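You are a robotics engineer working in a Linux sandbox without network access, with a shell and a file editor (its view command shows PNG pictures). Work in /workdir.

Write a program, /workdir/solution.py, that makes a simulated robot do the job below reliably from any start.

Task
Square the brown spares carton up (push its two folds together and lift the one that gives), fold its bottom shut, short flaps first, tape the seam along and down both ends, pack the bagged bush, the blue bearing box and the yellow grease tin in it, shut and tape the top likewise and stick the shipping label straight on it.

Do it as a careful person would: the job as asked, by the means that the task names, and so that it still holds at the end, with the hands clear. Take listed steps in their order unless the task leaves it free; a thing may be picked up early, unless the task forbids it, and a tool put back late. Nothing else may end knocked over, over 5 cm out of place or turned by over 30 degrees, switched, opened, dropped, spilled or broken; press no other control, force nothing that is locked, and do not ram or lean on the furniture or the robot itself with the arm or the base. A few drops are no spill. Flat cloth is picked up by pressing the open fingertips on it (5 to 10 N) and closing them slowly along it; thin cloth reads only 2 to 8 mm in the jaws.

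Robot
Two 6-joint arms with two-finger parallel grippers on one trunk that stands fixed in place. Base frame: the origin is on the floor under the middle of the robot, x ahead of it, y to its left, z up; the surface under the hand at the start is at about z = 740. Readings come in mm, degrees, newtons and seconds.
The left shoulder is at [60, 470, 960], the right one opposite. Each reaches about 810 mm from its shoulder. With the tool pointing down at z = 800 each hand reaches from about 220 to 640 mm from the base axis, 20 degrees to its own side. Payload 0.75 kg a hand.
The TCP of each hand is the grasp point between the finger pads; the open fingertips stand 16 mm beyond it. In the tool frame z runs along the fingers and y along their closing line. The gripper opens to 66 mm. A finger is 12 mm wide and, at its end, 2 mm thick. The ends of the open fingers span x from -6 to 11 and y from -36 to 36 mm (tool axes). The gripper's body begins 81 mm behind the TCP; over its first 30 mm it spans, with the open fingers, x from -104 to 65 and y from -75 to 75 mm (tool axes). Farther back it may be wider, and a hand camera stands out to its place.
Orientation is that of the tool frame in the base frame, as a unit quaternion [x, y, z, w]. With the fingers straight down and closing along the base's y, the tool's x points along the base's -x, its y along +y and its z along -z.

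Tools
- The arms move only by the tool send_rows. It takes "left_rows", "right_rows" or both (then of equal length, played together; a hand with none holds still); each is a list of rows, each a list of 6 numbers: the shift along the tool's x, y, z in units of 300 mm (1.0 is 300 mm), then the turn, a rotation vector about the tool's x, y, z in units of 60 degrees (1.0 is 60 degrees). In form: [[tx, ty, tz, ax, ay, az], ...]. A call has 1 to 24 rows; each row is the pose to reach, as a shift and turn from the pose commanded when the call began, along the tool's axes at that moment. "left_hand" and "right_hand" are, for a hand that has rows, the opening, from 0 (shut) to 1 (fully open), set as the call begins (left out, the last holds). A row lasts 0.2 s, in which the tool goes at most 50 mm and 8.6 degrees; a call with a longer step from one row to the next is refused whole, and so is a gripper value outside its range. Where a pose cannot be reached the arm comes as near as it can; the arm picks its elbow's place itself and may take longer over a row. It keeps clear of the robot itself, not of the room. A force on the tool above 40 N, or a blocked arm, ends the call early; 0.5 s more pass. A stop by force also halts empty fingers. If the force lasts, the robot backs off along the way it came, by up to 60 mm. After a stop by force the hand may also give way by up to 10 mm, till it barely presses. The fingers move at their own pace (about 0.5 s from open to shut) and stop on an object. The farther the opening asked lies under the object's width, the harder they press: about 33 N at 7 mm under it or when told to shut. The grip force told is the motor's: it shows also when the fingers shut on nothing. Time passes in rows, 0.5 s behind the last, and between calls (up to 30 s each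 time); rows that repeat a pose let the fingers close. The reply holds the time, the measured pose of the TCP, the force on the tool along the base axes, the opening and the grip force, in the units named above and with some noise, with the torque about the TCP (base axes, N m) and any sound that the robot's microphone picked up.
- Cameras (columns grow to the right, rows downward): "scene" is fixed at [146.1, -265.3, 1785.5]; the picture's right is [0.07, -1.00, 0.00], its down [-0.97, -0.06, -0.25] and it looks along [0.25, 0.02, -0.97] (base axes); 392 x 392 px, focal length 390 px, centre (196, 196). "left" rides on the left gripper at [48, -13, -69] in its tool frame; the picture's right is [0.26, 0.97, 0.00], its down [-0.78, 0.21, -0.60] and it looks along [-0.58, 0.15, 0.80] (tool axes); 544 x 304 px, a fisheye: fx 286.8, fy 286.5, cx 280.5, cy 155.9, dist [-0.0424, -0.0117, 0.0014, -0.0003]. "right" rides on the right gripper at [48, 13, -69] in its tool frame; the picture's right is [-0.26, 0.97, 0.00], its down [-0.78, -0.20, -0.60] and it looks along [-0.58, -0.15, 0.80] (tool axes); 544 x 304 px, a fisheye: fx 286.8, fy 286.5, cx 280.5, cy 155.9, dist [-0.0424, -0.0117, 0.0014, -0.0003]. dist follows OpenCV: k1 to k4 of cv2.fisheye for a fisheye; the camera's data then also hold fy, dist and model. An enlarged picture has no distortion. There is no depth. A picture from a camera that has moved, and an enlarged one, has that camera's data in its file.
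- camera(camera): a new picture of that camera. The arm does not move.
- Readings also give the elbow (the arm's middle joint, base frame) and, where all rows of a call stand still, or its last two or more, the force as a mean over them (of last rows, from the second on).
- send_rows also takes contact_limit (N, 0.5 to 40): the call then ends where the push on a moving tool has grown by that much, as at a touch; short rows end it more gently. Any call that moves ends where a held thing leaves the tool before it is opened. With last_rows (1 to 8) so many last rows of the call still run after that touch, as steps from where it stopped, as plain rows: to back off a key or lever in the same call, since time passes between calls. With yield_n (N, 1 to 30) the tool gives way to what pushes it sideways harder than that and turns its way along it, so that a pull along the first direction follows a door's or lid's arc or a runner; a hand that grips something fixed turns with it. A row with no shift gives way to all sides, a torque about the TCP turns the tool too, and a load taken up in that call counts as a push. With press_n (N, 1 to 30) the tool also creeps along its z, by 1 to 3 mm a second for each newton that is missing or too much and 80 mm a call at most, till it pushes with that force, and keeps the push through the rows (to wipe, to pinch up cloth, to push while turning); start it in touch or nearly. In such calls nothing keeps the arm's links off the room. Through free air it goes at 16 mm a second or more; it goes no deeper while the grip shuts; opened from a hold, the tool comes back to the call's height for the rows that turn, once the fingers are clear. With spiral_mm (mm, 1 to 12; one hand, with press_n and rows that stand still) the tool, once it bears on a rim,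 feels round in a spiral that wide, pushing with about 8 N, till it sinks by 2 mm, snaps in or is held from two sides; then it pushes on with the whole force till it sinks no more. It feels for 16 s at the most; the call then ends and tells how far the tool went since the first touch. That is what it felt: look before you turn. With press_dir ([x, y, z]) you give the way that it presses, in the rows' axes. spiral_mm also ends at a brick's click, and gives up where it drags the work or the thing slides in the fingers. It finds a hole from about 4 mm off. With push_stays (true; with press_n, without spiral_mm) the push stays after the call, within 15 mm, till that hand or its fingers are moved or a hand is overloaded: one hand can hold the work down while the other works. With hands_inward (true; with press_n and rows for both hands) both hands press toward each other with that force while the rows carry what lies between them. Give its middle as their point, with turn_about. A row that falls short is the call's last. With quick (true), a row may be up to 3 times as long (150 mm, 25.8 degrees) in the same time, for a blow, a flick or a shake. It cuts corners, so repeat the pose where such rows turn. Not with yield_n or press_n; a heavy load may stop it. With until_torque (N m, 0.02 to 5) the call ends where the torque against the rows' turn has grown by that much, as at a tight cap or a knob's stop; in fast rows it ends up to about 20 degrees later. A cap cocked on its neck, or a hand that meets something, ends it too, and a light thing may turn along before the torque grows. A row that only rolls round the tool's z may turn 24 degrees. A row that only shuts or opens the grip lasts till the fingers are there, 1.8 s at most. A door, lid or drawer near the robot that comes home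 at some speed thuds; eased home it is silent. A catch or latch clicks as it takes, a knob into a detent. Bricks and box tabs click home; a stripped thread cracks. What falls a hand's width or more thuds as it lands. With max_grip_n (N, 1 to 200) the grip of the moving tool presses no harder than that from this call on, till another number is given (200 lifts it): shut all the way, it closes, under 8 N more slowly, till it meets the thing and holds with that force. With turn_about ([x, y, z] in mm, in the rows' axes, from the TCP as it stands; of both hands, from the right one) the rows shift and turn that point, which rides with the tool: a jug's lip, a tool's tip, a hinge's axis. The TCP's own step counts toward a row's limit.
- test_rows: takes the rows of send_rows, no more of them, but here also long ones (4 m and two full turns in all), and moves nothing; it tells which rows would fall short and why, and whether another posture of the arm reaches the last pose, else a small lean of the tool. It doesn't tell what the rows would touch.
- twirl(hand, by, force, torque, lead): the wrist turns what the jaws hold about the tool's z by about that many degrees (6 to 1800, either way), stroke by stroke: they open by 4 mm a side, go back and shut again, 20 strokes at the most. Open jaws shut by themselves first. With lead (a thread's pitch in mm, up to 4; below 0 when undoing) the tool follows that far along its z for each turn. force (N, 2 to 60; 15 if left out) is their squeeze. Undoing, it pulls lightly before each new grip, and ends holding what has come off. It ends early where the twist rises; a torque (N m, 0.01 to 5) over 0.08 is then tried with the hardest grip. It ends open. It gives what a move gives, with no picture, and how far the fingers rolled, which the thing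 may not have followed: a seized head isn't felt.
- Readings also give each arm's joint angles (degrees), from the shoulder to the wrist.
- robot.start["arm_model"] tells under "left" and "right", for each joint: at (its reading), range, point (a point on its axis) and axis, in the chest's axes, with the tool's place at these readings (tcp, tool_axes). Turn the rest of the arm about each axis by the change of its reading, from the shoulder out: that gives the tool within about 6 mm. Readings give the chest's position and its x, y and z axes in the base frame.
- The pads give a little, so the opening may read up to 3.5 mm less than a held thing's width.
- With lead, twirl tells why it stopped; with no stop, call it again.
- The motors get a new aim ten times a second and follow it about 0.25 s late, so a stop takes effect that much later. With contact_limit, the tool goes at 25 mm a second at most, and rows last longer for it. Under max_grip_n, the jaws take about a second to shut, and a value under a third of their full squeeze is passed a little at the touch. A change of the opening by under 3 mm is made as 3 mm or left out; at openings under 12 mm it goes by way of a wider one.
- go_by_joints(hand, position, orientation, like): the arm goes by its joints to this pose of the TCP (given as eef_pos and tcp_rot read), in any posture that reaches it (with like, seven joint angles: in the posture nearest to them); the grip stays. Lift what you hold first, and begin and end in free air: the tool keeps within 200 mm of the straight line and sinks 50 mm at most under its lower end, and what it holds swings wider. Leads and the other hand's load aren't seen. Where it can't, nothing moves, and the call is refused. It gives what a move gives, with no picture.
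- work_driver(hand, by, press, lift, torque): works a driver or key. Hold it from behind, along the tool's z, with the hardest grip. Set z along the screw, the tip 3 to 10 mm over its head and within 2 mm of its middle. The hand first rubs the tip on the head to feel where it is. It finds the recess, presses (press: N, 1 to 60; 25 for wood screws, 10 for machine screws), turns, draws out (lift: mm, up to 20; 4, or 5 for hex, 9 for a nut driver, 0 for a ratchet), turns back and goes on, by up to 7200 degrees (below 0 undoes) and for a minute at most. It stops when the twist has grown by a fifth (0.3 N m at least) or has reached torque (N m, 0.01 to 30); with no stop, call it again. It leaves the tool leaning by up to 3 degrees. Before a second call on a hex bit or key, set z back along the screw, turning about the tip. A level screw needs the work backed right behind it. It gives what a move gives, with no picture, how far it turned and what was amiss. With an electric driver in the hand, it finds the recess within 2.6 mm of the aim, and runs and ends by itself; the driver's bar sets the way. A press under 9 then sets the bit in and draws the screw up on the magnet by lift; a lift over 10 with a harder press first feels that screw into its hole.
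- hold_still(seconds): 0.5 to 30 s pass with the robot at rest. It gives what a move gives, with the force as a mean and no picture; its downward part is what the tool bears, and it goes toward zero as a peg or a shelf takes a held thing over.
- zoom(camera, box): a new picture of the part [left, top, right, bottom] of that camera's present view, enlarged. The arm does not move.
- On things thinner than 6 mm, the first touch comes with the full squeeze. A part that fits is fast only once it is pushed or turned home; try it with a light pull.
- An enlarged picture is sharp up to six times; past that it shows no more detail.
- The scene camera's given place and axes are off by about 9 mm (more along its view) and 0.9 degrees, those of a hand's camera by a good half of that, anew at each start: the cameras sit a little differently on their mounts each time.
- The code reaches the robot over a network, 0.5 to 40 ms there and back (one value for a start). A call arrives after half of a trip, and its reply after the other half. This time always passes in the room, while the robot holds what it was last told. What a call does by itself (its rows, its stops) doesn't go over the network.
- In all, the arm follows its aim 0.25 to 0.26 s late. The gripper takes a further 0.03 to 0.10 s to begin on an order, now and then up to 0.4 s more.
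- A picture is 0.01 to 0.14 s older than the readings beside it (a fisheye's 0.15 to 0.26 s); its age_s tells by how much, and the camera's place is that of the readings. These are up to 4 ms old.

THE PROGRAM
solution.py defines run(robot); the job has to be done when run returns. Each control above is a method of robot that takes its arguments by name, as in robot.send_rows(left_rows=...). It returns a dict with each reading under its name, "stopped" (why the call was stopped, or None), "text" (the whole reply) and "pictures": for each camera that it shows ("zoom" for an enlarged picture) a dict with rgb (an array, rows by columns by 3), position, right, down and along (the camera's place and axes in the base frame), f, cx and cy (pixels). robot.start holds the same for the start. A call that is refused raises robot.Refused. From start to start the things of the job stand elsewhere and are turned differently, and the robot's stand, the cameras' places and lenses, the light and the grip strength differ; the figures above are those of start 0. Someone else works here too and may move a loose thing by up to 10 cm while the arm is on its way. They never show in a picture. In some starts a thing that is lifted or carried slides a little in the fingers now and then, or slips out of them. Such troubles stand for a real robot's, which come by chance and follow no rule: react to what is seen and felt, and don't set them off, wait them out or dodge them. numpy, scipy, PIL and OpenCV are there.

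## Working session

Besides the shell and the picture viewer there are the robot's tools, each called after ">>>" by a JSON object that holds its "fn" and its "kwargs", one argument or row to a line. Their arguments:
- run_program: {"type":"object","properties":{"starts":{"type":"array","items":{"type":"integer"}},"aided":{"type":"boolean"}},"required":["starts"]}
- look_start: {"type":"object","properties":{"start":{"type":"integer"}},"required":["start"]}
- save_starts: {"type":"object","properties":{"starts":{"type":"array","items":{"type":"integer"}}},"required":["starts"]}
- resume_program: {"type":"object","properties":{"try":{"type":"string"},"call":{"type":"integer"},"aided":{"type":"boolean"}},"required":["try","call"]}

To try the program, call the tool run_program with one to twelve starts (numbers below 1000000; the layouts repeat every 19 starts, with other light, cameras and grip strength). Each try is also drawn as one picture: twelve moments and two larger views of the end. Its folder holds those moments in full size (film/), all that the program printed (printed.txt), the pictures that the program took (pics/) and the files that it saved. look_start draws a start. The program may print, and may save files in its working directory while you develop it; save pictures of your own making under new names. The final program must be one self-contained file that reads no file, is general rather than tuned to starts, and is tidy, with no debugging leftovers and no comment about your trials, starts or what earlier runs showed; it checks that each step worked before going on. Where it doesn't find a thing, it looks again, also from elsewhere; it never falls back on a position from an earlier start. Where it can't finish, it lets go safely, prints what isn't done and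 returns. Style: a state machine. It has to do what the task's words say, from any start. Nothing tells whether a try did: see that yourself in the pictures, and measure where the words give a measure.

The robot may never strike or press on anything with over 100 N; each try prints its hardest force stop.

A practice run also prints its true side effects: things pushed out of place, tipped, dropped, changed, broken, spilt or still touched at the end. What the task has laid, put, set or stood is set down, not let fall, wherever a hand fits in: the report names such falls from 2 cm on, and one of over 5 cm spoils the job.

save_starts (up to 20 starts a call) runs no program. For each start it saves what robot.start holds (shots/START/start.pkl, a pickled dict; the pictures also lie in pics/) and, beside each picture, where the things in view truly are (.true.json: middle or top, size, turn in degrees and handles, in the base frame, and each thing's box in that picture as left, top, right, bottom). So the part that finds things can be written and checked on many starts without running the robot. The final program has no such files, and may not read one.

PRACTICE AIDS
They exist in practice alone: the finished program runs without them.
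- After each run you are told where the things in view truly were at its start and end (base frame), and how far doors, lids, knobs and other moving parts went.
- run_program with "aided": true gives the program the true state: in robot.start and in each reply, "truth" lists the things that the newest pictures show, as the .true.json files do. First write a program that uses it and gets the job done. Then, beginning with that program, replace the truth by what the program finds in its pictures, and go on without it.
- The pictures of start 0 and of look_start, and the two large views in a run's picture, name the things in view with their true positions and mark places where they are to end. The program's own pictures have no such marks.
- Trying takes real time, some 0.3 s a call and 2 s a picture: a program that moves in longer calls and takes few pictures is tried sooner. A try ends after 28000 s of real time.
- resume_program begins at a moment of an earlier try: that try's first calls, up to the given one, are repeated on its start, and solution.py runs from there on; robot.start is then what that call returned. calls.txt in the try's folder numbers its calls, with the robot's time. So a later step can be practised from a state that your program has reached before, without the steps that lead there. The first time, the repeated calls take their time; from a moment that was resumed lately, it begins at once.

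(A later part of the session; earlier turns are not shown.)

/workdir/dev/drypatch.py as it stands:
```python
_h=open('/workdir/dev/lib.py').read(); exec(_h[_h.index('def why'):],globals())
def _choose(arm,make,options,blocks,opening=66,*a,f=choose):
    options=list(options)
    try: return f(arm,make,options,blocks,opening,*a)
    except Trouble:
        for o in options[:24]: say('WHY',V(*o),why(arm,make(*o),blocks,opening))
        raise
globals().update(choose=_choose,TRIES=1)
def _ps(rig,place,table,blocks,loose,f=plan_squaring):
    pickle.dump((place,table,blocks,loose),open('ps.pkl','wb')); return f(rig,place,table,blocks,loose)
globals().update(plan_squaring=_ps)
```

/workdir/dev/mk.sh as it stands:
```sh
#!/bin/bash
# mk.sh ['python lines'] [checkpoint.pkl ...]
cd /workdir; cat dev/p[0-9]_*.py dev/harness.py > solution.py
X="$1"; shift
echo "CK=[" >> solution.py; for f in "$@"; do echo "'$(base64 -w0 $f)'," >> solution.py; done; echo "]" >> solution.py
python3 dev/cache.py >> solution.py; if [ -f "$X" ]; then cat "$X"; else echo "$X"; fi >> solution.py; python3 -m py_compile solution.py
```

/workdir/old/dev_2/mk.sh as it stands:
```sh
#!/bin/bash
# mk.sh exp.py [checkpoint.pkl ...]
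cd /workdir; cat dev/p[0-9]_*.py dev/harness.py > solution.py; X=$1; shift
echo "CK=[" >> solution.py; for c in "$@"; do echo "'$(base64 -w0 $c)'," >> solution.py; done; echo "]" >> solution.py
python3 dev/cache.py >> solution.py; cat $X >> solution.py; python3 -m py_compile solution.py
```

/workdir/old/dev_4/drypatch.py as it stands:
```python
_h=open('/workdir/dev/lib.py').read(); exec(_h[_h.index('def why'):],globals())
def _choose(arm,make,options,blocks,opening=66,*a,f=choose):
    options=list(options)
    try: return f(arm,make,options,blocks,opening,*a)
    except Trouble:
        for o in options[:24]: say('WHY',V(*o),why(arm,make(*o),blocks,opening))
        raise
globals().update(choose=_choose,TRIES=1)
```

```bash
cd /workdir; echo "globals().update(HANDLE=(-1,99))" >> dev/drypatch.py; time timeout 570 python3 dev/dry.py 2,4,6,7,8,9 | grep -E "^(----|END|TROUBLE|Trace|  File|.*Error)" | cut -c1-170; dev/mk.sh 'CACHE=False'
```

```text
---- 2
END t 805 calls 505 [] {}
---- 4
END t 781 calls 489 [] {}
---- 6
END t 785 calls 490 [] {}
---- 7
END t 760 calls 471 [] {}
---- 8
END t 797 calls 494 [] {}
---- 9
END t 757 calls 470 [] {}
real	1m14.253s
user	2m8.241s
sys	0m0.321s
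```

>>> {"fn": "run_program", "kwargs": {
  "starts": [1,2,4,6,8,9,10,11,12,15,16,17],
  "aided": true
}}

```text
start 1: the program ran to its end; ended at 834 s after 557 calls; force stops 0; side effects: none; picture: runs/073_start1/film.png
truly, at the start (base frame, mm): bagged bush middle [269.0, 177.0, 760.0], turned 1.0 degrees; brown spares carton inside top [365.0, -146.0, 828.0], turned -111.0 degrees; blue bearing box middle [232.0, -16.0, 751.0], turned -180.0 degrees; yellow grease tin middle [282.0, 89.0, 755.0], turned -171.0 degrees; shipping label middle [418.0, 45.0, 815.0], turned -91.0 degrees; brown spares carton left wall middle [419.0, -129.0, 749.0], turned to 2.0 degrees (shut 90.0, open 0.0); brown spares carton front bottom flap middle [319.0, -129.0, 742.0], turned to 0.0 degrees (shut 90.0, open 0.0); brown spares carton left bottom flap middle [335.0, -97.0, 749.0], turned to 0.0 degrees (shut 90.0, open 0.0); brown spares carton back wall middle [347.0, -321.0, 752.0], turned to 178.0 degrees (shut 90.0, open 0.0); brown spares carton left top flap middle [503.0, -161.0, 749.0], turned to 0.0 degrees (shut 90.0, open 0.0); brown spares carton front top flap middle [495.0, -195.0, 742.0], turned to 0.0 degrees (shut 90.0, open 0.0); brown spares carton back bottom flap middle [259.0, -288.0, 752.0], turned to 0.0 degrees (shut 90.0, open 0.0); label feeder middle [444.0, 45.0, 777.0], turned -91.0 degrees; brown spares carton back top flap middle [435.0, -354.0, 752.0], turned to 0.0 degrees (shut 90.0, open 0.0); carton leaflet middle [727.0, -214.0, 873.0], turned -86.0 degrees
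truly, at the end (base frame, mm): brown spares carton middle [423.0, -169.0, 792.0], turned -64.0 degrees; bagged bush middle [308.0, -199.0, 766.0], turned -98.0 degrees; brown spares carton inside top [346.0, -207.0, 748.0], turned -64.0 degrees; blue bearing box middle [318.0, 191.0, 751.0], turned -75.0 degrees; yellow grease tin middle [282.0, 89.0, 755.0], turned -171.0 degrees; shipping label middle [418.0, 45.0, 815.0], turned -91.0 degrees; label feeder middle [444.0, 45.0, 777.0], turned -91.0 degrees; brown spares carton left top flap middle [293.0, -101.0, 882.0], turned to 0.0 degrees (shut 90.0, open 0.0); brown spares carton left wall middle [293.0, -101.0, 792.0], turned to 87.8 degrees (shut 90.0, open 0.0); brown spares carton left bottom flap middle [313.0, -139.0, 746.0], turned to 89.9 degrees (shut 90.0, open 0.0); brown spares carton front top flap middle [422.0, -169.0, 886.0], turned to 1.1 degrees (shut 90.0, open 0.0); brown spares carton front bottom flap middle [385.0, -188.0, 742.0], turned to 90.1 degrees (shut 90.0, open 0.0); red tape gun middle [438.0, -645.0, 769.0], turned 8.0 degrees; brown spares carton back bottom flap middle [309.0, -233.0, 742.0], turned to 90.2 degrees (shut 90.0, open 0.0); brown spares carton back top flap middle [270.0, -252.0, 886.0], turned to -1.4 degrees (shut 90.0, open 0.0); brown spares carton back wall middle [271.0, -252.0, 792.0], turned to 92.2 degrees (shut 90.0, open 0.0)
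truly, parts that move: brown spares carton left wall turns from 90 (shut) to 0 (open) degrees: 2 at the start, 2 to 135.1 on the way, 87.8 at the end; brown spares carton front bottom flap turns from 90 (shut) to 0 (open) degrees: 0 at the start, 0 to 90.3 on the way, 90.1 at the end; brown spares carton left bottom flap turns from 90 (shut) to 0 (open) degrees: 0 at the start, 0 to 172 on the way, 89.9 at the end; brown spares carton back wall turns from 90 (shut) to 0 (open) degrees: 178 at the start, 45 to 178 on the way, 92.2 at the end; brown spares carton left top flap turns from 90 (shut) to 0 (open) degrees: 0 at the start, 0 to 0 on the way, 0 at the end; brown spares carton front top flap turns from 90 (shut) to 0 (open) degrees: 0 at the start, -0.4 to 1.3 on the way, 1.1 at the end; brown spares carton back bottom flap turns from 90 (shut) to 0 (open) degrees: 0 at the start, 0 to 90.3 on the way, 90.2 at the end; brown spares carton back top flap turns from 90 (shut) to 0 (open) degrees: 0 at the start, -1.4 to 2.5 on the way, -1.4 at the end
pack: the jaws missed the blue bearing box
pack: stopped in row 5 (left hand): the held thing left the tool; the commanded pose is now the measured one
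Not done: pack the blue bearing box; pack the yellow grease tin; shut and tape its top; stick the label on

start 2: the program ran to its end; ended at 679 s after 411 calls; force stops 4, the hardest at 55 N; side effects: none; picture: runs/073_start2/film.png
truly, at the start (base frame, mm): brown spares carton middle [354.0, -200.0, 742.0], turned -99.0 degrees; bagged bush middle [319.0, 103.0, 760.0], turned -63.0 degrees; brown spares carton inside top [310.0, -193.0, 828.0], turned -99.0 degrees; blue bearing box middle [318.0, 8.0, 751.0], turned -166.0 degrees; yellow grease tin middle [414.0, 170.0, 755.0], turned -103.0 degrees; shipping label middle [454.0, 10.0, 815.0], turned -93.0 degrees; label feeder middle [480.0, 8.0, 777.0], turned -93.0 degrees; brown spares carton left wall middle [359.0, -165.0, 749.0], turned to 2.0 degrees (shut 90.0, open 0.0); brown spares carton left bottom flap middle [270.0, -151.0, 749.0], turned to 0.0 degrees (shut 90.0, open 0.0); brown spares carton left top flap middle [448.0, -180.0, 749.0], turned to 0.0 degrees (shut 90.0, open 0.0); brown spares carton front bottom flap middle [261.0, -185.0, 742.0], turned to 0.0 degrees (shut 90.0, open 0.0); brown spares carton front top flap middle [446.0, -215.0, 742.0], turned to 0.0 degrees (shut 90.0, open 0.0); brown spares carton back wall middle [327.0, -368.0, 752.0], turned to 178.0 degrees (shut 90.0, open 0.0); brown spares carton back bottom flap middle [234.0, -353.0, 752.0], turned to 0.0 degrees (shut 90.0, open 0.0); brown spares carton back top flap middle [420.0, -383.0, 752.0], turned to 0.0 degrees (shut 90.0, open 0.0); carton leaflet middle [643.0, -319.0, 873.0], turned -91.0 degrees
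truly, at the end (base frame, mm): brown spares carton middle [384.0, -167.0, 915.0], turned -67.0 degrees; bagged bush middle [341.0, 89.0, 760.0], turned -43.0 degrees; blue bearing box middle [286.0, 28.0, 751.0], turned -75.0 degrees; yellow grease tin middle [414.0, 170.0, 755.0], turned -103.0 degrees; shipping label middle [454.0, 10.0, 815.0], turned -93.0 degrees; red tape gun middle [391.0, -636.0, 769.0], turned 9.0 degrees
truly, parts that move: brown spares carton left wall turns from 90 (shut) to 0 (open) degrees: 2 at the start, 2 to 135 on the way, 87.8 at the end; brown spares carton left bottom flap turns from 90 (shut) to 0 (open) degrees: 0 at the start, 0 to 172 on the way, 89.9 at the end; brown spares carton left top flap turns from 90 (shut) to 0 (open) degrees: 0 at the start, 0 to 1.5 on the way, 1.3 at the end; brown spares carton front bottom flap turns from 90 (shut) to 0 (open) degrees: 0 at the start, -0.8 to 90.3 on the way, 90 at the end; brown spares carton front top flap turns from 90 (shut) to 0 (open) degrees: 0 at the start, -0.1 to 8.5 on the way, 1.3 at the end; brown spares carton back wall turns from 90 (shut) to 0 (open) degrees: 178 at the start, 45 to 178 on the way, 92.2 at the end; brown spares carton back bottom flap turns from 90 (shut) to 0 (open) degrees: 0 at the start, -1.2 to 90.3 on the way, 90.1 at the end; brown spares carton back top flap turns from 90 (shut) to 0 (open) degrees: 0 at the start, 0 to 2.9 on the way, 1.1 at the end
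pack: stopped in row 8 (right hand): the force on the tool passed its limit at 47 N (the readings are from after the stop); the commanded pose is now the measured one
pack: stopped in row 8 (right hand): the force on the tool passed its limit at 46 N (the readings are from after the stop); the commanded pose is now the measured one
pack: stopped in row 8 (right hand): the force on the tool passed its limit at 40 N (the readings are from after the stop); the commanded pose is now the measured one
pack: stopped in row 8 (right hand): the force on the tool passed its limit at 55 N (the readings are from after the stop); the commanded pose is now the measured one
Not done: pack the bagged bush; pack the blue bearing box; pack the yellow grease tin; shut and tape its top; stick the label on

start 4: the program ran to its end; ended at 1131 s after 697 calls; force stops 0; side effects: none; picture: runs/073_start4/film.png
truly, at the start (base frame, mm): brown spares carton middle [344.0, -136.0, 742.0], turned -80.0 degrees; bagged bush middle [350.0, 161.0, 760.0], turned -141.0 degrees; brown spares carton inside top [300.0, -144.0, 828.0], turned -80.0 degrees; blue bearing box middle [393.0, 317.0, 751.0], turned -76.0 degrees; yellow grease tin middle [508.0, 260.0, 755.0], turned -148.0 degrees; shipping label middle [480.0, 119.0, 815.0], turned -104.0 degrees; brown spares carton left wall middle [338.0, -101.0, 749.0], turned to 2.0 degrees (shut 90.0, open 0.0); brown spares carton front top flap middle [437.0, -120.0, 742.0], turned to 0.0 degrees (shut 90.0, open 0.0); brown spares carton left top flap middle [427.0, -86.0, 749.0], turned to 0.0 degrees (shut 90.0, open 0.0); brown spares carton back wall middle [373.0, -304.0, 752.0], turned to 178.0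 degrees (shut 90.0, open 0.0); brown spares carton back top flap middle [465.0, -288.0, 752.0], turned to 0.0 degrees (shut 90.0, open 0.0); brown spares carton front bottom flap middle [252.0, -152.0, 742.0], turned to 0.0 degrees (shut 90.0, open 0.0); brown spares carton left bottom flap middle [250.0, -117.0, 749.0], turned to 0.0 degrees (shut 90.0, open 0.0); brown spares carton back bottom flap middle [281.0, -319.0, 752.0], turned to 0.0 degrees (shut 90.0, open 0.0); label feeder middle [505.0, 113.0, 777.0], turned -104.0 degrees; red tape gun middle [452.0, -519.0, 769.0], turned 20.0 degrees
truly, at the end (base frame, mm): brown spares carton middle [460.0, -138.0, 792.0], turned -59.0 degrees; shipping label middle [352.0, -207.0, 845.0], turned -149.0 degrees
truly, parts that move: brown spares carton left wall turns from 90 (shut) to 0 (open) degrees: 2 at the start, 2 to 135.1 on the way, 88.1 at the end; brown spares carton front top flap turns from 90 (shut) to 0 (open) degrees: 0 at the start, -0.7 to 90.3 on the way, 90.2 at the end; brown spares carton left top flap turns from 90 (shut) to 0 (open) degrees: 0 at the start, 0 to 172 on the way, 90 at the end; brown spares carton back wall turns from 90 (shut) to 0 (open) degrees: 178 at the start, 45 to 178 on the way, 91.9 at the end; brown spares carton back top flap turns from 90 (shut) to 0 (open) degrees: 0 at the start, -0.1 to 90.3 on the way, 89.9 at the end; brown spares carton front bottom flap turns from 90 (shut) to 0 (open) degrees: 0 at the start, 0 to 90.3 on the way, 90 at the end; brown spares carton left bottom flap turns from 90 (shut) to 0 (open) degrees: 0 at the start, 0 to 172 on the way, 89.7 at the end; brown spares carton back bottom flap turns from 90 (shut) to 0 (open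) degrees: 0 at the start, 0 to 90.3 on the way, 90 at the end
square: the carton springs back from square
pack: the jaws missed the blue bearing box
tape: the roller is stuck on the seam
check_tape: the seam is not taped
Done.

start 6: the program ran to its end; ended at 1211 s after 720 calls; force stops 0; side effects: none; picture: runs/073_start6/film.png
truly, at the start (base frame, mm): brown spares carton middle [370.0, -195.0, 742.0], turned -90.0 degrees; bagged bush middle [402.0, 0.0, 760.0], turned -69.0 degrees; brown spares carton inside top [325.0, -195.0, 828.0], turned -90.0 degrees; blue bearing box middle [260.0, 67.0, 751.0], turned -171.0 degrees; yellow grease tin middle [333.0, 157.0, 755.0], turned 83.0 degrees; shipping label middle [500.0, 30.0, 815.0], turned -90.0 degrees; brown spares carton left wall middle [370.0, -160.0, 749.0], turned to 2.0 degrees (shut 90.0, open 0.0); brown spares carton left bottom flap middle [280.0, -160.0, 749.0], turned to 0.0 degrees (shut 90.0, open 0.0); brown spares carton front bottom flap middle [276.0, -195.0, 742.0], turned to 0.0 degrees (shut 90.0, open 0.0); brown spares carton left top flap middle [460.0, -160.0, 749.0], turned to 0.0 degrees (shut 90.0, open 0.0); brown spares carton front top flap middle [464.0, -195.0, 742.0], turned to 0.0 degrees (shut 90.0, open 0.0); brown spares carton back wall middle [370.0, -365.0, 752.0], turned to 178.0 degrees (shut 90.0, open 0.0); brown spares carton back bottom flap middle [276.0, -365.0, 752.0], turned to 0.0 degrees (shut 90.0, open 0.0); brown spares carton back top flap middle [464.0, -365.0, 752.0], turned to 0.0 degrees (shut 90.0, open 0.0); label feeder middle [526.0, 30.0, 777.0], turned -90.0 degrees
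truly, at the end (base frame, mm): brown spares carton middle [434.0, -147.0, 792.0], turned -63.0 degrees; shipping label middle [324.0, -210.0, 845.0], turned -152.0 degrees; red tape gun middle [414.0, -618.0, 769.0], turned 10.0 degrees
truly, parts that move: brown spares carton left wall turns from 90 (shut) to 0 (open) degrees: 2 at the start, 2 to 135.1 on the way, 88.5 at the end; brown spares carton left bottom flap turns from 90 (shut) to 0 (open) degrees: 0 at the start, 0 to 172 on the way, 89.7 at the end; brown spares carton front bottom flap turns from 90 (shut) to 0 (open) degrees: 0 at the start, 0 to 90.3 on the way, 90 at the end; brown spares carton left top flap turns from 90 (shut) to 0 (open) degrees: 0 at the start, 0 to 172 on the way, 90.5 at the end; brown spares carton front top flap turns from 90 (shut) to 0 (open) degrees: 0 at the start, -0.2 to 90.3 on the way, 90.2 at the end; brown spares carton back wall turns from 90 (shut) to 0 (open) degrees: 178 at the start, 45 to 178 on the way, 91.5 at the end; brown spares carton back bottom flap turns from 90 (shut) to 0 (open) degrees: 0 at the start, 0 to 90.3 on the way, 90 at the end; brown spares carton back top flap turns from 90 (shut) to 0 (open) degrees: 0 at the start, -1.4 to 90.3 on the way, 89.9 at the end
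crease_shorts: the robot refused a move: it found no way there; nothing moved
tape: the roller is stuck on the seam
check_tape: the seam is not taped
pack: the jaws missed the bagged bush
tape: the roller is stuck on the seam
check_tape: the seam is not taped
Done.

start 8: the program ran to its end; ended at 716 s after 427 calls; force stops 0; side effects: none; picture: runs/073_start8/film.png
truly, at the start (base frame, mm): brown spares carton middle [355.0, -274.0, 742.0], turned -77.0 degrees; bagged bush middle [329.0, 3.0, 760.0], turned -66.0 degrees; brown spares carton inside top [311.0, -284.0, 828.0], turned -77.0 degrees; blue bearing box middle [396.0, -95.0, 751.0], turned 105.0 degrees; yellow grease tin middle [284.0, 150.0, 755.0], turned -85.0 degrees; shipping label middle [486.0, 5.0, 815.0], turned -97.0 degrees; brown spares carton back wall middle [392.0, -440.0, 752.0], turned to 178.0 degrees (shut 90.0, open 0.0); brown spares carton back bottom flap middle [300.0, -460.0, 752.0], turned to 0.0 degrees (shut 90.0, open 0.0); brown spares carton back top flap middle [483.0, -419.0, 752.0], turned to 0.0 degrees (shut 90.0, open 0.0); brown spares carton left wall middle [347.0, -240.0, 749.0], turned to 2.0 degrees (shut 90.0, open 0.0); brown spares carton front bottom flap middle [263.0, -294.0, 742.0], turned to 0.0 degrees (shut 90.0, open 0.0); brown spares carton front top flap middle [446.0, -253.0, 742.0], turned to 0.0 degrees (shut 90.0, open 0.0); brown spares carton left bottom flap middle [259.0, -259.0, 749.0], turned to 0.0 degrees (shut 90.0, open 0.0); brown spares carton left top flap middle [435.0, -220.0, 749.0], turned to 0.0 degrees (shut 90.0, open 0.0); label feeder middle [512.0, 1.0, 777.0], turned -97.0 degrees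; red tape gun middle [445.0, -677.0, 769.0], turned 24.0 degrees
truly, at the end (base frame, mm): brown spares carton middle [429.0, -147.0, 792.0], turned -63.0 degrees; bagged bush middle [324.0, -175.0, 766.0], turned 72.0 degrees; brown spares carton inside top [352.0, -186.0, 748.0], turned -63.0 degrees; blue bearing box middle [396.0, -163.0, 754.0], turned -37.0 degrees; yellow grease tin middle [363.0, -205.0, 768.0], turned 49.0 degrees; shipping label middle [486.0, 5.0, 815.0], turned -97.0 degrees; red tape gun middle [446.0, -677.0, 769.0], turned 24.0 degrees
truly, parts that move: brown spares carton back wall turns from 90 (shut) to 0 (open) degrees: 178 at the start, 45 to 178 on the way, 92.2 at the end; brown spares carton back bottom flap turns from 90 (shut) to 0 (open) degrees: 0 at the start, -1.5 to 90.3 on the way, 89.7 at the end; brown spares carton back top flap turns from 90 (shut) to 0 (open) degrees: 0 at the start, -1.4 to 3 on the way, -1.4 at the end; brown spares carton left wall turns from 90 (shut) to 0 (open) degrees: 2 at the start, 2 to 135 on the way, 87.8 at the end; brown spares carton front bottom flap turns from 90 (shut) to 0 (open) degrees: 0 at the start, -1.3 to 90.3 on the way, 89.7 at the end; brown spares carton front top flap turns from 90 (shut) to 0 (open) degrees: 0 at the start, 0 to 1.4 on the way, 1.2 at the end; brown spares carton left bottom flap turns from 90 (shut) to 0 (open) degrees: 0 at the start, 0 to 172 on the way, 89.7 at the end; brown spares carton left top flap turns from 90 (shut) to 0 (open) degrees: 0 at the start, 0 to 0.5 on the way, 0.5 at the end
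make_room: stopped in row 6 (right hand): the held thing left the tool; the commanded pose is now the measured one
crease_shorts: the robot refused a move: it found no way there; nothing moved
pack: the bagged bush is not where it was
pack: the jaws missed the yellow grease tin
pack: stopped in row 4 (right hand): the held thing left the tool; the commanded pose is now the measured one
pack: the right arm finds no clear way there
Not done: pack the yellow grease tin; shut and tape its top; stick the label on

start 9: the program ran to its end; ended at 1046 s after 650 calls; force stops 1, the hardest at 40 N; side effects: none; picture: runs/073_start9/film.png
truly, at the start (base frame, mm): brown spares carton middle [329.0, -169.0, 742.0], turned -85.0 degrees; bagged bush middle [343.0, 62.0, 760.0], turned -67.0 degrees; brown spares carton inside top [284.0, -173.0, 828.0], turned -85.0 degrees; blue bearing box middle [235.0, 46.0, 751.0], turned -34.0 degrees; yellow grease tin middle [375.0, 186.0, 755.0], turned -47.0 degrees; shipping label middle [499.0, 36.0, 815.0], turned -77.0 degrees; brown spares carton back top flap middle [437.0, -330.0, 752.0], turned to 0.0 degrees (shut 90.0, open 0.0); label feeder middle [525.0, 42.0, 777.0], turned -77.0 degrees; brown spares carton back wall middle [344.0, -338.0, 752.0], turned to 178.0 degrees (shut 90.0, open 0.0); carton leaflet middle [691.0, -328.0, 873.0], turned -96.0 degrees; brown spares carton front top flap middle [422.0, -161.0, 742.0], turned to 0.0 degrees (shut 90.0, open 0.0); brown spares carton left wall middle [326.0, -134.0, 749.0], turned to 2.0 degrees (shut 90.0, open 0.0); brown spares carton back bottom flap middle [250.0, -347.0, 752.0], turned to 0.0 degrees (shut 90.0, open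 0.0); brown spares carton left top flap middle [415.0, -126.0, 749.0], turned to 0.0 degrees (shut 90.0, open 0.0); brown spares carton left bottom flap middle [236.0, -142.0, 749.0], turned to 0.0 degrees (shut 90.0, open 0.0); red tape gun middle [348.0, -599.0, 769.0], turned 13.0 degrees
truly, at the end (base frame, mm): brown spares carton middle [428.0, -146.0, 792.0], turned -61.0 degrees; shipping label middle [317.0, -213.0, 845.0], turned -150.0 degrees; red tape gun middle [366.0, -594.0, 769.0], turned 14.0 degrees
truly, parts that move: brown spares carton back top flap turns from 90 (shut) to 0 (open) degrees: 0 at the start, -1.4 to 90.3 on the way, 89.8 at the end; brown spares carton back wall turns from 90 (shut) to 0 (open) degrees: 178 at the start, 45 to 178 on the way, 92 at the end; brown spares carton front top flap turns from 90 (shut) to 0 (open) degrees: 0 at the start, -0.3 to 90.3 on the way, 90.2 at the end; brown spares carton left wall turns from 90 (shut) to 0 (open) degrees: 2 at the start, 2 to 135 on the way, 88 at the end; brown spares carton back bottom flap turns from 90 (shut) to 0 (open) degrees: 0 at the start, -1.5 to 90.3 on the way, 90 at the end; brown spares carton left top flap turns from 90 (shut) to 0 (open) degrees: 0 at the start, 0 to 172 on the way, 90 at the end; brown spares carton left bottom flap turns from 90 (shut) to 0 (open) degrees: 0 at the start, 0 to 172 on the way, 89.7 at the end; brown spares carton front bottom flap turns from 90 (shut) to 0 (open) degrees: 0 at the start, -1.4 to 90.3 on the way, 90 at the end
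pack: the robot refused a move: it found no way there; nothing moved
pack: the robot refused a move: it found no way there; nothing moved
tape: the tape gun has slid in the jaws
tape: stopped in row 3 (right hand): the force on the tool passed its limit at 40 N (the readings are from after the stop); the commanded pose is now the measured one
check_tape: the seam is not taped
Done.

start 10: the program ran to its end; ended at 428 s after 293 calls; force stops 0; side effects: none; picture: runs/073_start10/film.png
truly, at the start (base frame, mm): brown spares carton middle [470.0, -245.0, 742.0], turned -90.0 degrees; bagged bush middle [431.0, 41.0, 760.0], turned -36.0 degrees; brown spares carton inside top [425.0, -245.0, 828.0], turned -90.0 degrees; blue bearing box middle [551.0, 107.0, 751.0], turned -136.0 degrees; yellow grease tin middle [454.0, 125.0, 755.0], turned -27.0 degrees; shipping label middle [600.0, -20.0, 815.0], turned -90.0 degrees; brown spares carton front bottom flap middle [376.0, -245.0, 742.0], turned to 0.0 degrees (shut 90.0, open 0.0); brown spares carton left bottom flap middle [380.0, -210.0, 749.0], turned to 0.0 degrees (shut 90.0, open 0.0); brown spares carton back bottom flap middle [376.0, -415.0, 752.0], turned to 0.0 degrees (shut 90.0, open 0.0); brown spares carton left wall middle [470.0, -210.0, 749.0], turned to 2.0 degrees (shut 90.0, open 0.0); brown spares carton back wall middle [470.0, -415.0, 752.0], turned to 178.0 degrees (shut 90.0, open 0.0); brown spares carton left top flap middle [560.0, -210.0, 749.0], turned to 0.0 degrees (shut 90.0, open 0.0); brown spares carton front top flap middle [564.0, -245.0, 742.0], turned to 0.0 degrees (shut 90.0, open 0.0); brown spares carton back top flap middle [564.0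, -415.0, 752.0], turned to 0.0 degrees (shut 90.0, open 0.0); label feeder middle [626.0, -20.0, 777.0], turned -90.0 degrees
truly, at the end (base frame, mm): brown spares carton middle [401.0, -212.0, 742.0], turned -88.0 degrees; bagged bush middle [332.0, 93.0, 760.0], turned 36.0 degrees; brown spares carton inside top [356.0, -213.0, 828.0], turned -88.0 degrees; blue bearing box middle [551.0, 107.0, 751.0], turned -136.0 degrees; yellow grease tin middle [454.0, 125.0, 755.0], turned -27.0 degrees; shipping label middle [600.0, -20.0, 815.0], turned -90.0 degrees; green tote tag middle [370.0, 555.0, 783.0], turned -90.0 degrees; cross divider middle [535.0, 518.0, 768.0], turned 0.0 degrees; divider stand middle [483.0, 590.0, 753.0], turned -90.0 degrees; cross divider middle [535.0, 566.0, 768.0], turned 0.0 degrees; cross divider middle [535.0, 614.0, 768.0], turned 0.0 degrees
truly, parts that move: brown spares carton front bottom flap turns from 90 (shut) to 0 (open) degrees: 0 at the start, 0 to 0.1 on the way, 0.1 at the end; brown spares carton left bottom flap turns from 90 (shut) to 0 (open) degrees: 0 at the start, 0 to 0 on the way, 0 at the end; brown spares carton back bottom flap turns from 90 (shut) to 0 (open) degrees: 0 at the start, 0 to 0 on the way, 0 at the end; brown spares carton left wall turns from 90 (shut) to 0 (open) degrees: 2 at the start, 2 to 2 on the way, 2 at the end; brown spares carton back wall turns from 90 (shut) to 0 (open) degrees: 178 at the start, 178 to 178 on the way, 178 at the end; brown spares carton left top flap turns from 90 (shut) to 0 (open) degrees: 0 at the start, 0 to 0 on the way, 0 at the end; brown spares carton front top flap turns from 90 (shut) to 0 (open) degrees: 0 at the start, 0 to 0 on the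 way, 0 at the end; brown spares carton back top flap turns from 90 (shut) to 0 (open) degrees: 0 at the start, 0 to 0 on the way, 0 at the end
make_room: the jaws missed the bagged bush
Not done: square the carton; shut and tape its bottom; pack the bagged bush; pack the blue bearing box; pack the yellow grease tin; shut and tape its top; stick the label on

start 11: the program ran to its end; ended at 939 s after 556 calls; force stops 0; side effects: none; picture: runs/073_start11/film.png
truly, at the start (base frame, mm): brown spares carton middle [453.0, -194.0, 742.0], turned -89.0 degrees; bagged bush middle [462.0, 65.0, 760.0], turned 175.0 degrees; brown spares carton inside top [408.0, -195.0, 828.0], turned -89.0 degrees; blue bearing box middle [306.0, 42.0, 751.0], turned -150.0 degrees; yellow grease tin middle [328.0, 162.0, 755.0], turned -43.0 degrees; shipping label middle [588.0, 9.0, 815.0], turned -71.0 degrees; brown spares carton back wall middle [456.0, -364.0, 752.0], turned to 178.0 degrees (shut 90.0, open 0.0); brown spares carton back bottom flap middle [363.0, -366.0, 752.0], turned to 0.0 degrees (shut 90.0, open 0.0); brown spares carton back top flap middle [550.0, -362.0, 752.0], turned to 0.0 degrees (shut 90.0, open 0.0); brown spares carton front bottom flap middle [359.0, -196.0, 742.0], turned to 0.0 degrees (shut 90.0, open 0.0); brown spares carton left bottom flap middle [362.0, -161.0, 749.0], turned to 0.0 degrees (shut 90.0, open 0.0); brown spares carton left wall middle [452.0, -159.0, 749.0], turned to 2.0 degrees (shut 90.0, open 0.0); brown spares carton front top flap middle [547.0, -192.0, 742.0], turned to 0.0 degrees (shut 90.0, open 0.0); label feeder middle [612.0, 18.0, 777.0], turned -71.0 degrees; brown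 spares carton left top flap middle [542.0, -157.0, 749.0], turned to 0.0 degrees (shut 90.0, open 0.0); red tape gun middle [489.0, -577.0, 769.0], turned -6.0 degrees
truly, at the end (base frame, mm): brown spares carton middle [469.0, -142.0, 792.0], turned -60.0 degrees; shipping label middle [637.0, 2.0, 815.0], turned -81.0 degrees
truly, parts that move: brown spares carton back wall turns from 90 (shut) to 0 (open) degrees: 178 at the start, 45 to 178 on the way, 92.3 at the end; brown spares carton back bottom flap turns from 90 (shut) to 0 (open) degrees: 0 at the start, 0 to 90.3 on the way, 90 at the end; brown spares carton back top flap turns from 90 (shut) to 0 (open) degrees: 0 at the start, 0 to 90.3 on the way, 89.8 at the end; brown spares carton front bottom flap turns from 90 (shut) to 0 (open) degrees: 0 at the start, 0 to 90.3 on the way, 90 at the end; brown spares carton left bottom flap turns from 90 (shut) to 0 (open) degrees: 0 at the start, 0 to 172 on the way, 89.7 at the end; brown spares carton left wall turns from 90 (shut) to 0 (open) degrees: 2 at the start, 2 to 135 on the way, 87.7 at the end; brown spares carton front top flap turns from 90 (shut) to 0 (open) degrees: 0 at the start, 0 to 90 on the way, 90 at the end; brown spares carton left top flap turns from 90 (shut) to 0 (open) degrees: 0 at the start, 0 to 172 on the way, 90.1 at the end
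take_label: stopped in row 4 (left hand): the held thing left the tool; the commanded pose is now the measured one
take_label: stopped in row 5 (left hand): the held thing left the tool; the commanded pose is now the measured one
take_label: stopped in row 5 (left hand): the held thing left the tool; the commanded pose is now the measured one
take_label: stopped in row 5 (left hand): the held thing left the tool; the commanded pose is now the measured one
Not done: stick the label on

start 12: the program ran to its end; ended at 103 s after 82 calls; force stops 0; side effects: none; picture: runs/073_start12/film.png
truly, at the start (base frame, mm): brown spares carton middle [278.0, -240.0, 742.0], turned -89.0 degrees; bagged bush middle [275.0, 37.0, 760.0], turned -65.0 degrees; brown spares carton inside top [233.0, -241.0, 828.0], turned -89.0 degrees; blue bearing box middle [240.0, 118.0, 751.0], turned -20.0 degrees; yellow grease tin middle [332.0, 224.0, 755.0], turned 155.0 degrees; shipping label middle [378.0, 24.0, 815.0], turned -74.0 degrees; label feeder middle [403.0, 31.0, 777.0], turned -74.0 degrees; brown spares carton left wall middle [277.0, -205.0, 749.0], turned to 2.0 degrees (shut 90.0, open 0.0); brown spares carton left top flap middle [367.0, -202.0, 749.0], turned to 0.0 degrees (shut 90.0, open 0.0); brown spares carton front top flap middle [372.0, -237.0, 742.0], turned to 0.0 degrees (shut 90.0, open 0.0); brown spares carton back wall middle [282.0, -410.0, 752.0], turned to 178.0 degrees (shut 90.0, open 0.0); brown spares carton left bottom flap middle [187.0, -207.0, 749.0], turned to 0.0 degrees (shut 90.0, open 0.0); brown spares carton back top flap middle [376.0, -407.0, 752.0], turned to 0.0 degrees (shut 90.0, open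 0.0); brown spares carton front bottom flap middle [184.0, -242.0, 742.0], turned to 0.0 degrees (shut 90.0, open 0.0); brown spares carton back bottom flap middle [188.0, -412.0, 752.0], turned to 0.0 degrees (shut 90.0, open 0.0); carton leaflet middle [620.0, -392.0, 873.0], turned -91.0 degrees
truly, at the end (base frame, mm): brown spares carton middle [278.0, -240.0, 742.0], turned -89.0 degrees; bagged bush middle [275.0, 37.0, 760.0], turned -65.0 degrees; brown spares carton inside top [233.0, -241.0, 828.0], turned -89.0 degrees; blue bearing box middle [240.0, 118.0, 751.0], turned -20.0 degrees; yellow grease tin middle [332.0, 224.0, 755.0], turned 155.0 degrees; shipping label middle [378.0, 24.0, 815.0], turned -74.0 degrees; green tote tag middle [220.0, 605.0, 783.0], turned -90.0 degrees; cross divider middle [385.0, 568.0, 768.0], turned 0.0 degrees; cross divider middle [385.0, 616.0, 768.0], turned 0.0 degrees; divider stand middle [333.0, 640.0, 753.0], turned -90.0 degrees; red tape gun middle [341.0, -632.0, 769.0], turned 31.0 degrees; cross divider middle [385.0, 664.0, 768.0], turned 0.0 degrees; brown spares carton right bottom flap middle [193.0, -447.0, 745.0], turned to -0.0 degrees (shut 90.0, open 0.0); brown spares carton right wall middle [283.0, -445.0, 745.0], turned to 2.0 degrees (shut 90.0, open 0.0); brown spares carton back bottom flap middle [188.0, -412.0, 752.0], turned to 0.0 degrees (shut 90.0, open 0.0); brown spares carton back wall middle [282.0, -410.0, 752.0], turned to 178.0 degrees (shut 90.0, open 0.0)
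truly, parts that move: brown spares carton left wall turns from 90 (shut) to 0 (open) degrees: 2 at the start, 2 to 2 on the way, 2 at the end; brown spares carton left top flap turns from 90 (shut) to 0 (open) degrees: 0 at the start, 0 to 0 on the way, 0 at the end; brown spares carton front top flap turns from 90 (shut) to 0 (open) degrees: 0 at the start, 0 to 0 on the way, 0 at the end; brown spares carton back wall turns from 90 (shut) to 0 (open) degrees: 178 at the start, 178 to 178 on the way, 178 at the end; brown spares carton left bottom flap turns from 90 (shut) to 0 (open) degrees: 0 at the start, 0 to 0 on the way, 0 at the end; brown spares carton back top flap turns from 90 (shut) to 0 (open) degrees: 0 at the start, 0 to 0 on the way, 0 at the end; brown spares carton front bottom flap turns from 90 (shut) to 0 (open) degrees: 0 at the start, 0 to 0 on the way, 0 at the end; brown spares carton back bottom flap turns from 90 (shut) to 0 (open) degrees: 0 at the start, 0 to 0 on the way, 0 at the end
make_room: there is no room to square the carton
make_room: there is no room to square the carton
make_room: there is no room to square the carton
make_room: there is no room to square the carton
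Not done: square the carton; shut and tape its bottom; pack the bagged bush; pack the blue bearing box; pack the yellow grease tin; shut and tape its top; stick the label on

start 15: the program ran to its end; ended at 300 s after 205 calls; force stops 0; side effects: none; picture: runs/073_start15/film.png
truly, at the start (base frame, mm): brown spares carton middle [320.0, -45.0, 742.0], turned -90.0 degrees; bagged bush middle [311.0, 337.0, 760.0], turned 94.0 degrees; brown spares carton inside top [275.0, -45.0, 828.0], turned -90.0 degrees; blue bearing box middle [373.0, 262.0, 751.0], turned -104.0 degrees; yellow grease tin middle [337.0, 143.0, 755.0], turned -172.0 degrees; shipping label middle [450.0, 180.0, 815.0], turned -90.0 degrees; label feeder middle [476.0, 180.0, 777.0], turned -90.0 degrees; brown spares carton left wall middle [320.0, -10.0, 749.0], turned to 2.0 degrees (shut 90.0, open 0.0); brown spares carton left bottom flap middle [230.0, -10.0, 749.0], turned to 0.0 degrees (shut 90.0, open 0.0); brown spares carton front bottom flap middle [226.0, -45.0, 742.0], turned to 0.0 degrees (shut 90.0, open 0.0); brown spares carton left top flap middle [410.0, -10.0, 749.0], turned to 0.0 degrees (shut 90.0, open 0.0); brown spares carton front top flap middle [414.0, -45.0, 742.0], turned to 0.0 degrees (shut 90.0, open 0.0); brown spares carton back wall middle [320.0, -215.0, 752.0], turned to 178.0 degrees (shut 90.0, open 0.0); brown spares carton back bottom flap middle [226.0, -215.0, 752.0], turned to 0.0 degrees (shut 90.0, open 0.0); brown spares carton back top flap middle [414.0, -215.0, 752.0], turned to 0.0 degrees (shut 90.0, open 0.0)
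truly, at the end (base frame, mm): brown spares carton middle [320.0, -45.0, 742.0], turned -90.0 degrees; bagged bush middle [311.0, 337.0, 760.0], turned 94.0 degrees; brown spares carton inside top [275.0, -45.0, 828.0], turned -90.0 degrees; blue bearing box middle [373.0, 262.0, 751.0], turned -104.0 degrees; yellow grease tin middle [337.0, 143.0, 755.0], turned -172.0 degrees; shipping label middle [450.0, 180.0, 815.0], turned -90.0 degrees; cross divider middle [385.0, 718.0, 768.0], turned 0.0 degrees; green tote tag middle [220.0, 755.0, 783.0], turned -90.0 degrees; cross divider middle [385.0, 766.0, 768.0], turned 0.0 degrees; red tape gun middle [349.0, -466.0, 769.0], turned 10.0 degrees; divider stand middle [333.0, 790.0, 753.0], turned -90.0 degrees
truly, parts that move: brown spares carton left wall turns from 90 (shut) to 0 (open) degrees: 2 at the start, 2 to 2 on the way, 2 at the end; brown spares carton left bottom flap turns from 90 (shut) to 0 (open) degrees: 0 at the start, 0 to 0 on the way, 0 at the end; brown spares carton front bottom flap turns from 90 (shut) to 0 (open) degrees: 0 at the start, 0 to 0 on the way, 0 at the end; brown spares carton left top flap turns from 90 (shut) to 0 (open) degrees: 0 at the start, 0 to 0 on the way, 0 at the end; brown spares carton front top flap turns from 90 (shut) to 0 (open) degrees: 0 at the start, 0 to 0 on the way, 0 at the end; brown spares carton back wall turns from 90 (shut) to 0 (open) degrees: 178 at the start, 178 to 178 on the way, 178 at the end; brown spares carton back bottom flap turns from 90 (shut) to 0 (open) degrees: 0 at the start, 0 to 0 on the way, 0 at the end; brown spares carton back top flap turns from 90 (shut) to 0 (open) degrees: 0 at the start, 0 to 0 on the way,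 0 at the end
survey: the tape gun is not to be seen
survey: the tape gun is not to be seen
survey: the tape gun is not to be seen
survey: the tape gun is not to be seen
Not done: square the carton; shut and tape its bottom; pack the bagged bush; pack the blue bearing box; pack the yellow grease tin; shut and tape its top; stick the label on

start 16: the program ran to its end; ended at 1029 s after 631 calls; force stops 0; side effects: none; picture: runs/073_start16/film.png
truly, at the start (base frame, mm): brown spares carton middle [390.0, -258.0, 742.0], turned -87.0 degrees; bagged bush middle [390.0, -87.0, 760.0], turned 17.0 degrees; brown spares carton inside top [346.0, -260.0, 828.0], turned -87.0 degrees; blue bearing box middle [437.0, 65.0, 751.0], turned 22.0 degrees; yellow grease tin middle [299.0, -51.0, 755.0], turned 149.0 degrees; shipping label middle [589.0, -56.0, 815.0], turned -99.0 degrees; brown spares carton back wall middle [399.0, -427.0, 752.0], turned to 178.0 degrees (shut 90.0, open 0.0); brown spares carton back bottom flap middle [306.0, -432.0, 752.0], turned to 0.0 degrees (shut 90.0, open 0.0); brown spares carton back top flap middle [493.0, -422.0, 752.0], turned to 0.0 degrees (shut 90.0, open 0.0); brown spares carton left wall middle [389.0, -223.0, 749.0], turned to 2.0 degrees (shut 90.0, open 0.0); label feeder middle [615.0, -60.0, 777.0], turned -99.0 degrees; brown spares carton left bottom flap middle [299.0, -227.0, 749.0], turned to 0.0 degrees (shut 90.0, open 0.0); red tape gun middle [460.0, -621.0, 769.0], turned 30.0 degrees; brown spares carton front bottom flap middle [297.0, -263.0, 742.0], turned to 0.0 degrees (shut 90.0, open 0.0); brown spares carton left top flap middle [478.0, -218.0, 749.0], turned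 to 0.0 degrees (shut 90.0, open 0.0); brown spares carton front top flap middle [484.0, -253.0, 742.0], turned to 0.0 degrees (shut 90.0, open 0.0)
truly, at the end (base frame, mm): brown spares carton middle [463.0, -140.0, 792.0], turned -59.0 degrees; blue bearing box middle [414.0, -175.0, 756.0], turned -14.0 degrees; yellow grease tin middle [385.0, -228.0, 762.0], turned -129.0 degrees; shipping label middle [589.0, -56.0, 815.0], turned -99.0 degrees; cross divider middle [485.0, 518.0, 768.0], turned 0.0 degrees; cross divider middle [485.0, 566.0, 768.0], turned 0.0 degrees; divider stand middle [433.0, 590.0, 753.0], turned -90.0 degrees; cross divider middle [485.0, 614.0, 768.0], turned 0.0 degrees
truly, parts that move: brown spares carton back wall turns from 90 (shut) to 0 (open) degrees: 178 at the start, 45 to 178 on the way, 92.2 at the end; brown spares carton back bottom flap turns from 90 (shut) to 0 (open) degrees: 0 at the start, 0 to 90.3 on the way, 90 at the end; brown spares carton back top flap turns from 90 (shut) to 0 (open) degrees: 0 at the start, 0 to 90.3 on the way, 53.3 at the end; brown spares carton left wall turns from 90 (shut) to 0 (open) degrees: 2 at the start, 2 to 135.1 on the way, 87.8 at the end; brown spares carton left bottom flap turns from 90 (shut) to 0 (open) degrees: 0 at the start, 0 to 172 on the way, 89.7 at the end; brown spares carton front bottom flap turns from 90 (shut) to 0 (open) degrees: 0 at the start, 0 to 90.3 on the way, 90 at the end; brown spares carton left top flap turns from 90 (shut) to 0 (open) degrees: 0 at the start, 0 to 172 on the way, 89.2 at the end; brown spares carton front top flap turns from 90 (shut) to 0 (open) degrees: 0 at the start, -0.9 to 90.3 on the way, 53.3 at the end
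pack: the jaws missed the bagged bush
pack: the bagged bush is not where it was
pack: the bagged bush is not where it was
take_gun: stopped in row 8 (right hand): the held thing left the tool; the commanded pose is now the measured one
ready_gun: the tape gun is not to be seen
ready_gun: the tape gun is not to be seen
ready_gun: the tape gun is not to be seen
ready_gun: the tape gun is not to be seen
Not done: shut and tape its top; stick the label on

start 17: the program ran to its end; ended at 1034 s after 633 calls; force stops 0; side effects: none; picture: runs/073_start17/film.png
truly, at the start (base frame, mm): brown spares carton middle [406.0, -205.0, 742.0], turned -81.0 degrees; bagged bush middle [307.0, -25.0, 760.0], turned 156.0 degrees; brown spares carton inside top [361.0, -212.0, 828.0], turned -81.0 degrees; blue bearing box middle [303.0, 199.0, 751.0], turned -69.0 degrees; yellow grease tin middle [389.0, 65.0, 755.0], turned 44.0 degrees; shipping label middle [559.0, -54.0, 815.0], turned -93.0 degrees; brown spares carton back wall middle [432.0, -373.0, 752.0], turned to 178.0 degrees (shut 90.0, open 0.0); brown spares carton back bottom flap middle [339.0, -387.0, 752.0], turned to 0.0 degrees (shut 90.0, open 0.0); brown spares carton back top flap middle [524.0, -358.0, 752.0], turned to 0.0 degrees (shut 90.0, open 0.0); brown spares carton front bottom flap middle [313.0, -219.0, 742.0], turned to 0.0 degrees (shut 90.0, open 0.0); brown spares carton left wall middle [400.0, -170.0, 749.0], turned to 2.0 degrees (shut 90.0, open 0.0); brown spares carton left bottom flap middle [311.0, -184.0, 749.0], turned to 0.0 degrees (shut 90.0, open 0.0); brown spares carton front top flap middle [498.0, -190.0, 742.0], turned to 0.0 degrees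 (shut 90.0, open 0.0); brown spares carton left top flap middle [489.0, -156.0, 749.0], turned to 0.0 degrees (shut 90.0, open 0.0); red tape gun middle [435.0, -604.0, 769.0], turned 3.0 degrees; carton leaflet middle [759.0, -300.0, 873.0], turned -90.0 degrees
truly, at the end (base frame, mm): brown spares carton middle [426.0, -147.0, 792.0], turned -62.0 degrees; shipping label middle [590.0, -75.0, 815.0], turned -102.0 degrees; green tote tag middle [270.0, 605.0, 783.0], turned -90.0 degrees; cross divider middle [435.0, 568.0, 768.0], turned 0.0 degrees; cross divider middle [435.0, 616.0, 768.0], turned 0.0 degrees; divider stand middle [383.0, 640.0, 753.0], turned -90.0 degrees; cross divider middle [435.0, 664.0, 768.0], turned 0.0 degrees; red tape gun middle [445.0, -604.0, 769.0], turned 3.0 degrees
truly, parts that move: brown spares carton back wall turns from 90 (shut) to 0 (open) degrees: 178 at the start, 45 to 178 on the way, 92.3 at the end; brown spares carton back bottom flap turns from 90 (shut) to 0 (open) degrees: 0 at the start, -1.5 to 90.3 on the way, 90 at the end; brown spares carton back top flap turns from 90 (shut) to 0 (open) degrees: 0 at the start, -1.4 to 90.3 on the way, 89.8 at the end; brown spares carton front bottom flap turns from 90 (shut) to 0 (open) degrees: 0 at the start, -1.5 to 90.3 on the way, 90 at the end; brown spares carton left wall turns from 90 (shut) to 0 (open) degrees: 2 at the start, 2 to 135 on the way, 87.7 at the end; brown spares carton left bottom flap turns from 90 (shut) to 0 (open) degrees: 0 at the start, 0 to 172 on the way, 89.7 at the end; brown spares carton front top flap turns from 90 (shut) to 0 (open) degrees: 0 at the start, -0.1 to 90.3 on the way, 90.3 at the end; brown spares carton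 left top flap turns from 90 (shut) to 0 (open) degrees: 0 at the start, 0 to 172 on the way, 90 at the end
crease_shorts: the short flap was not pinched to its wall
take_label: stopped in row 5 (left hand): the held thing left the tool; the commanded pose is now the measured one
take_label: the label is not to be seen
take_label: the label is not to be seen
take_label: the label is not to be seen
Not done: stick the label on
```

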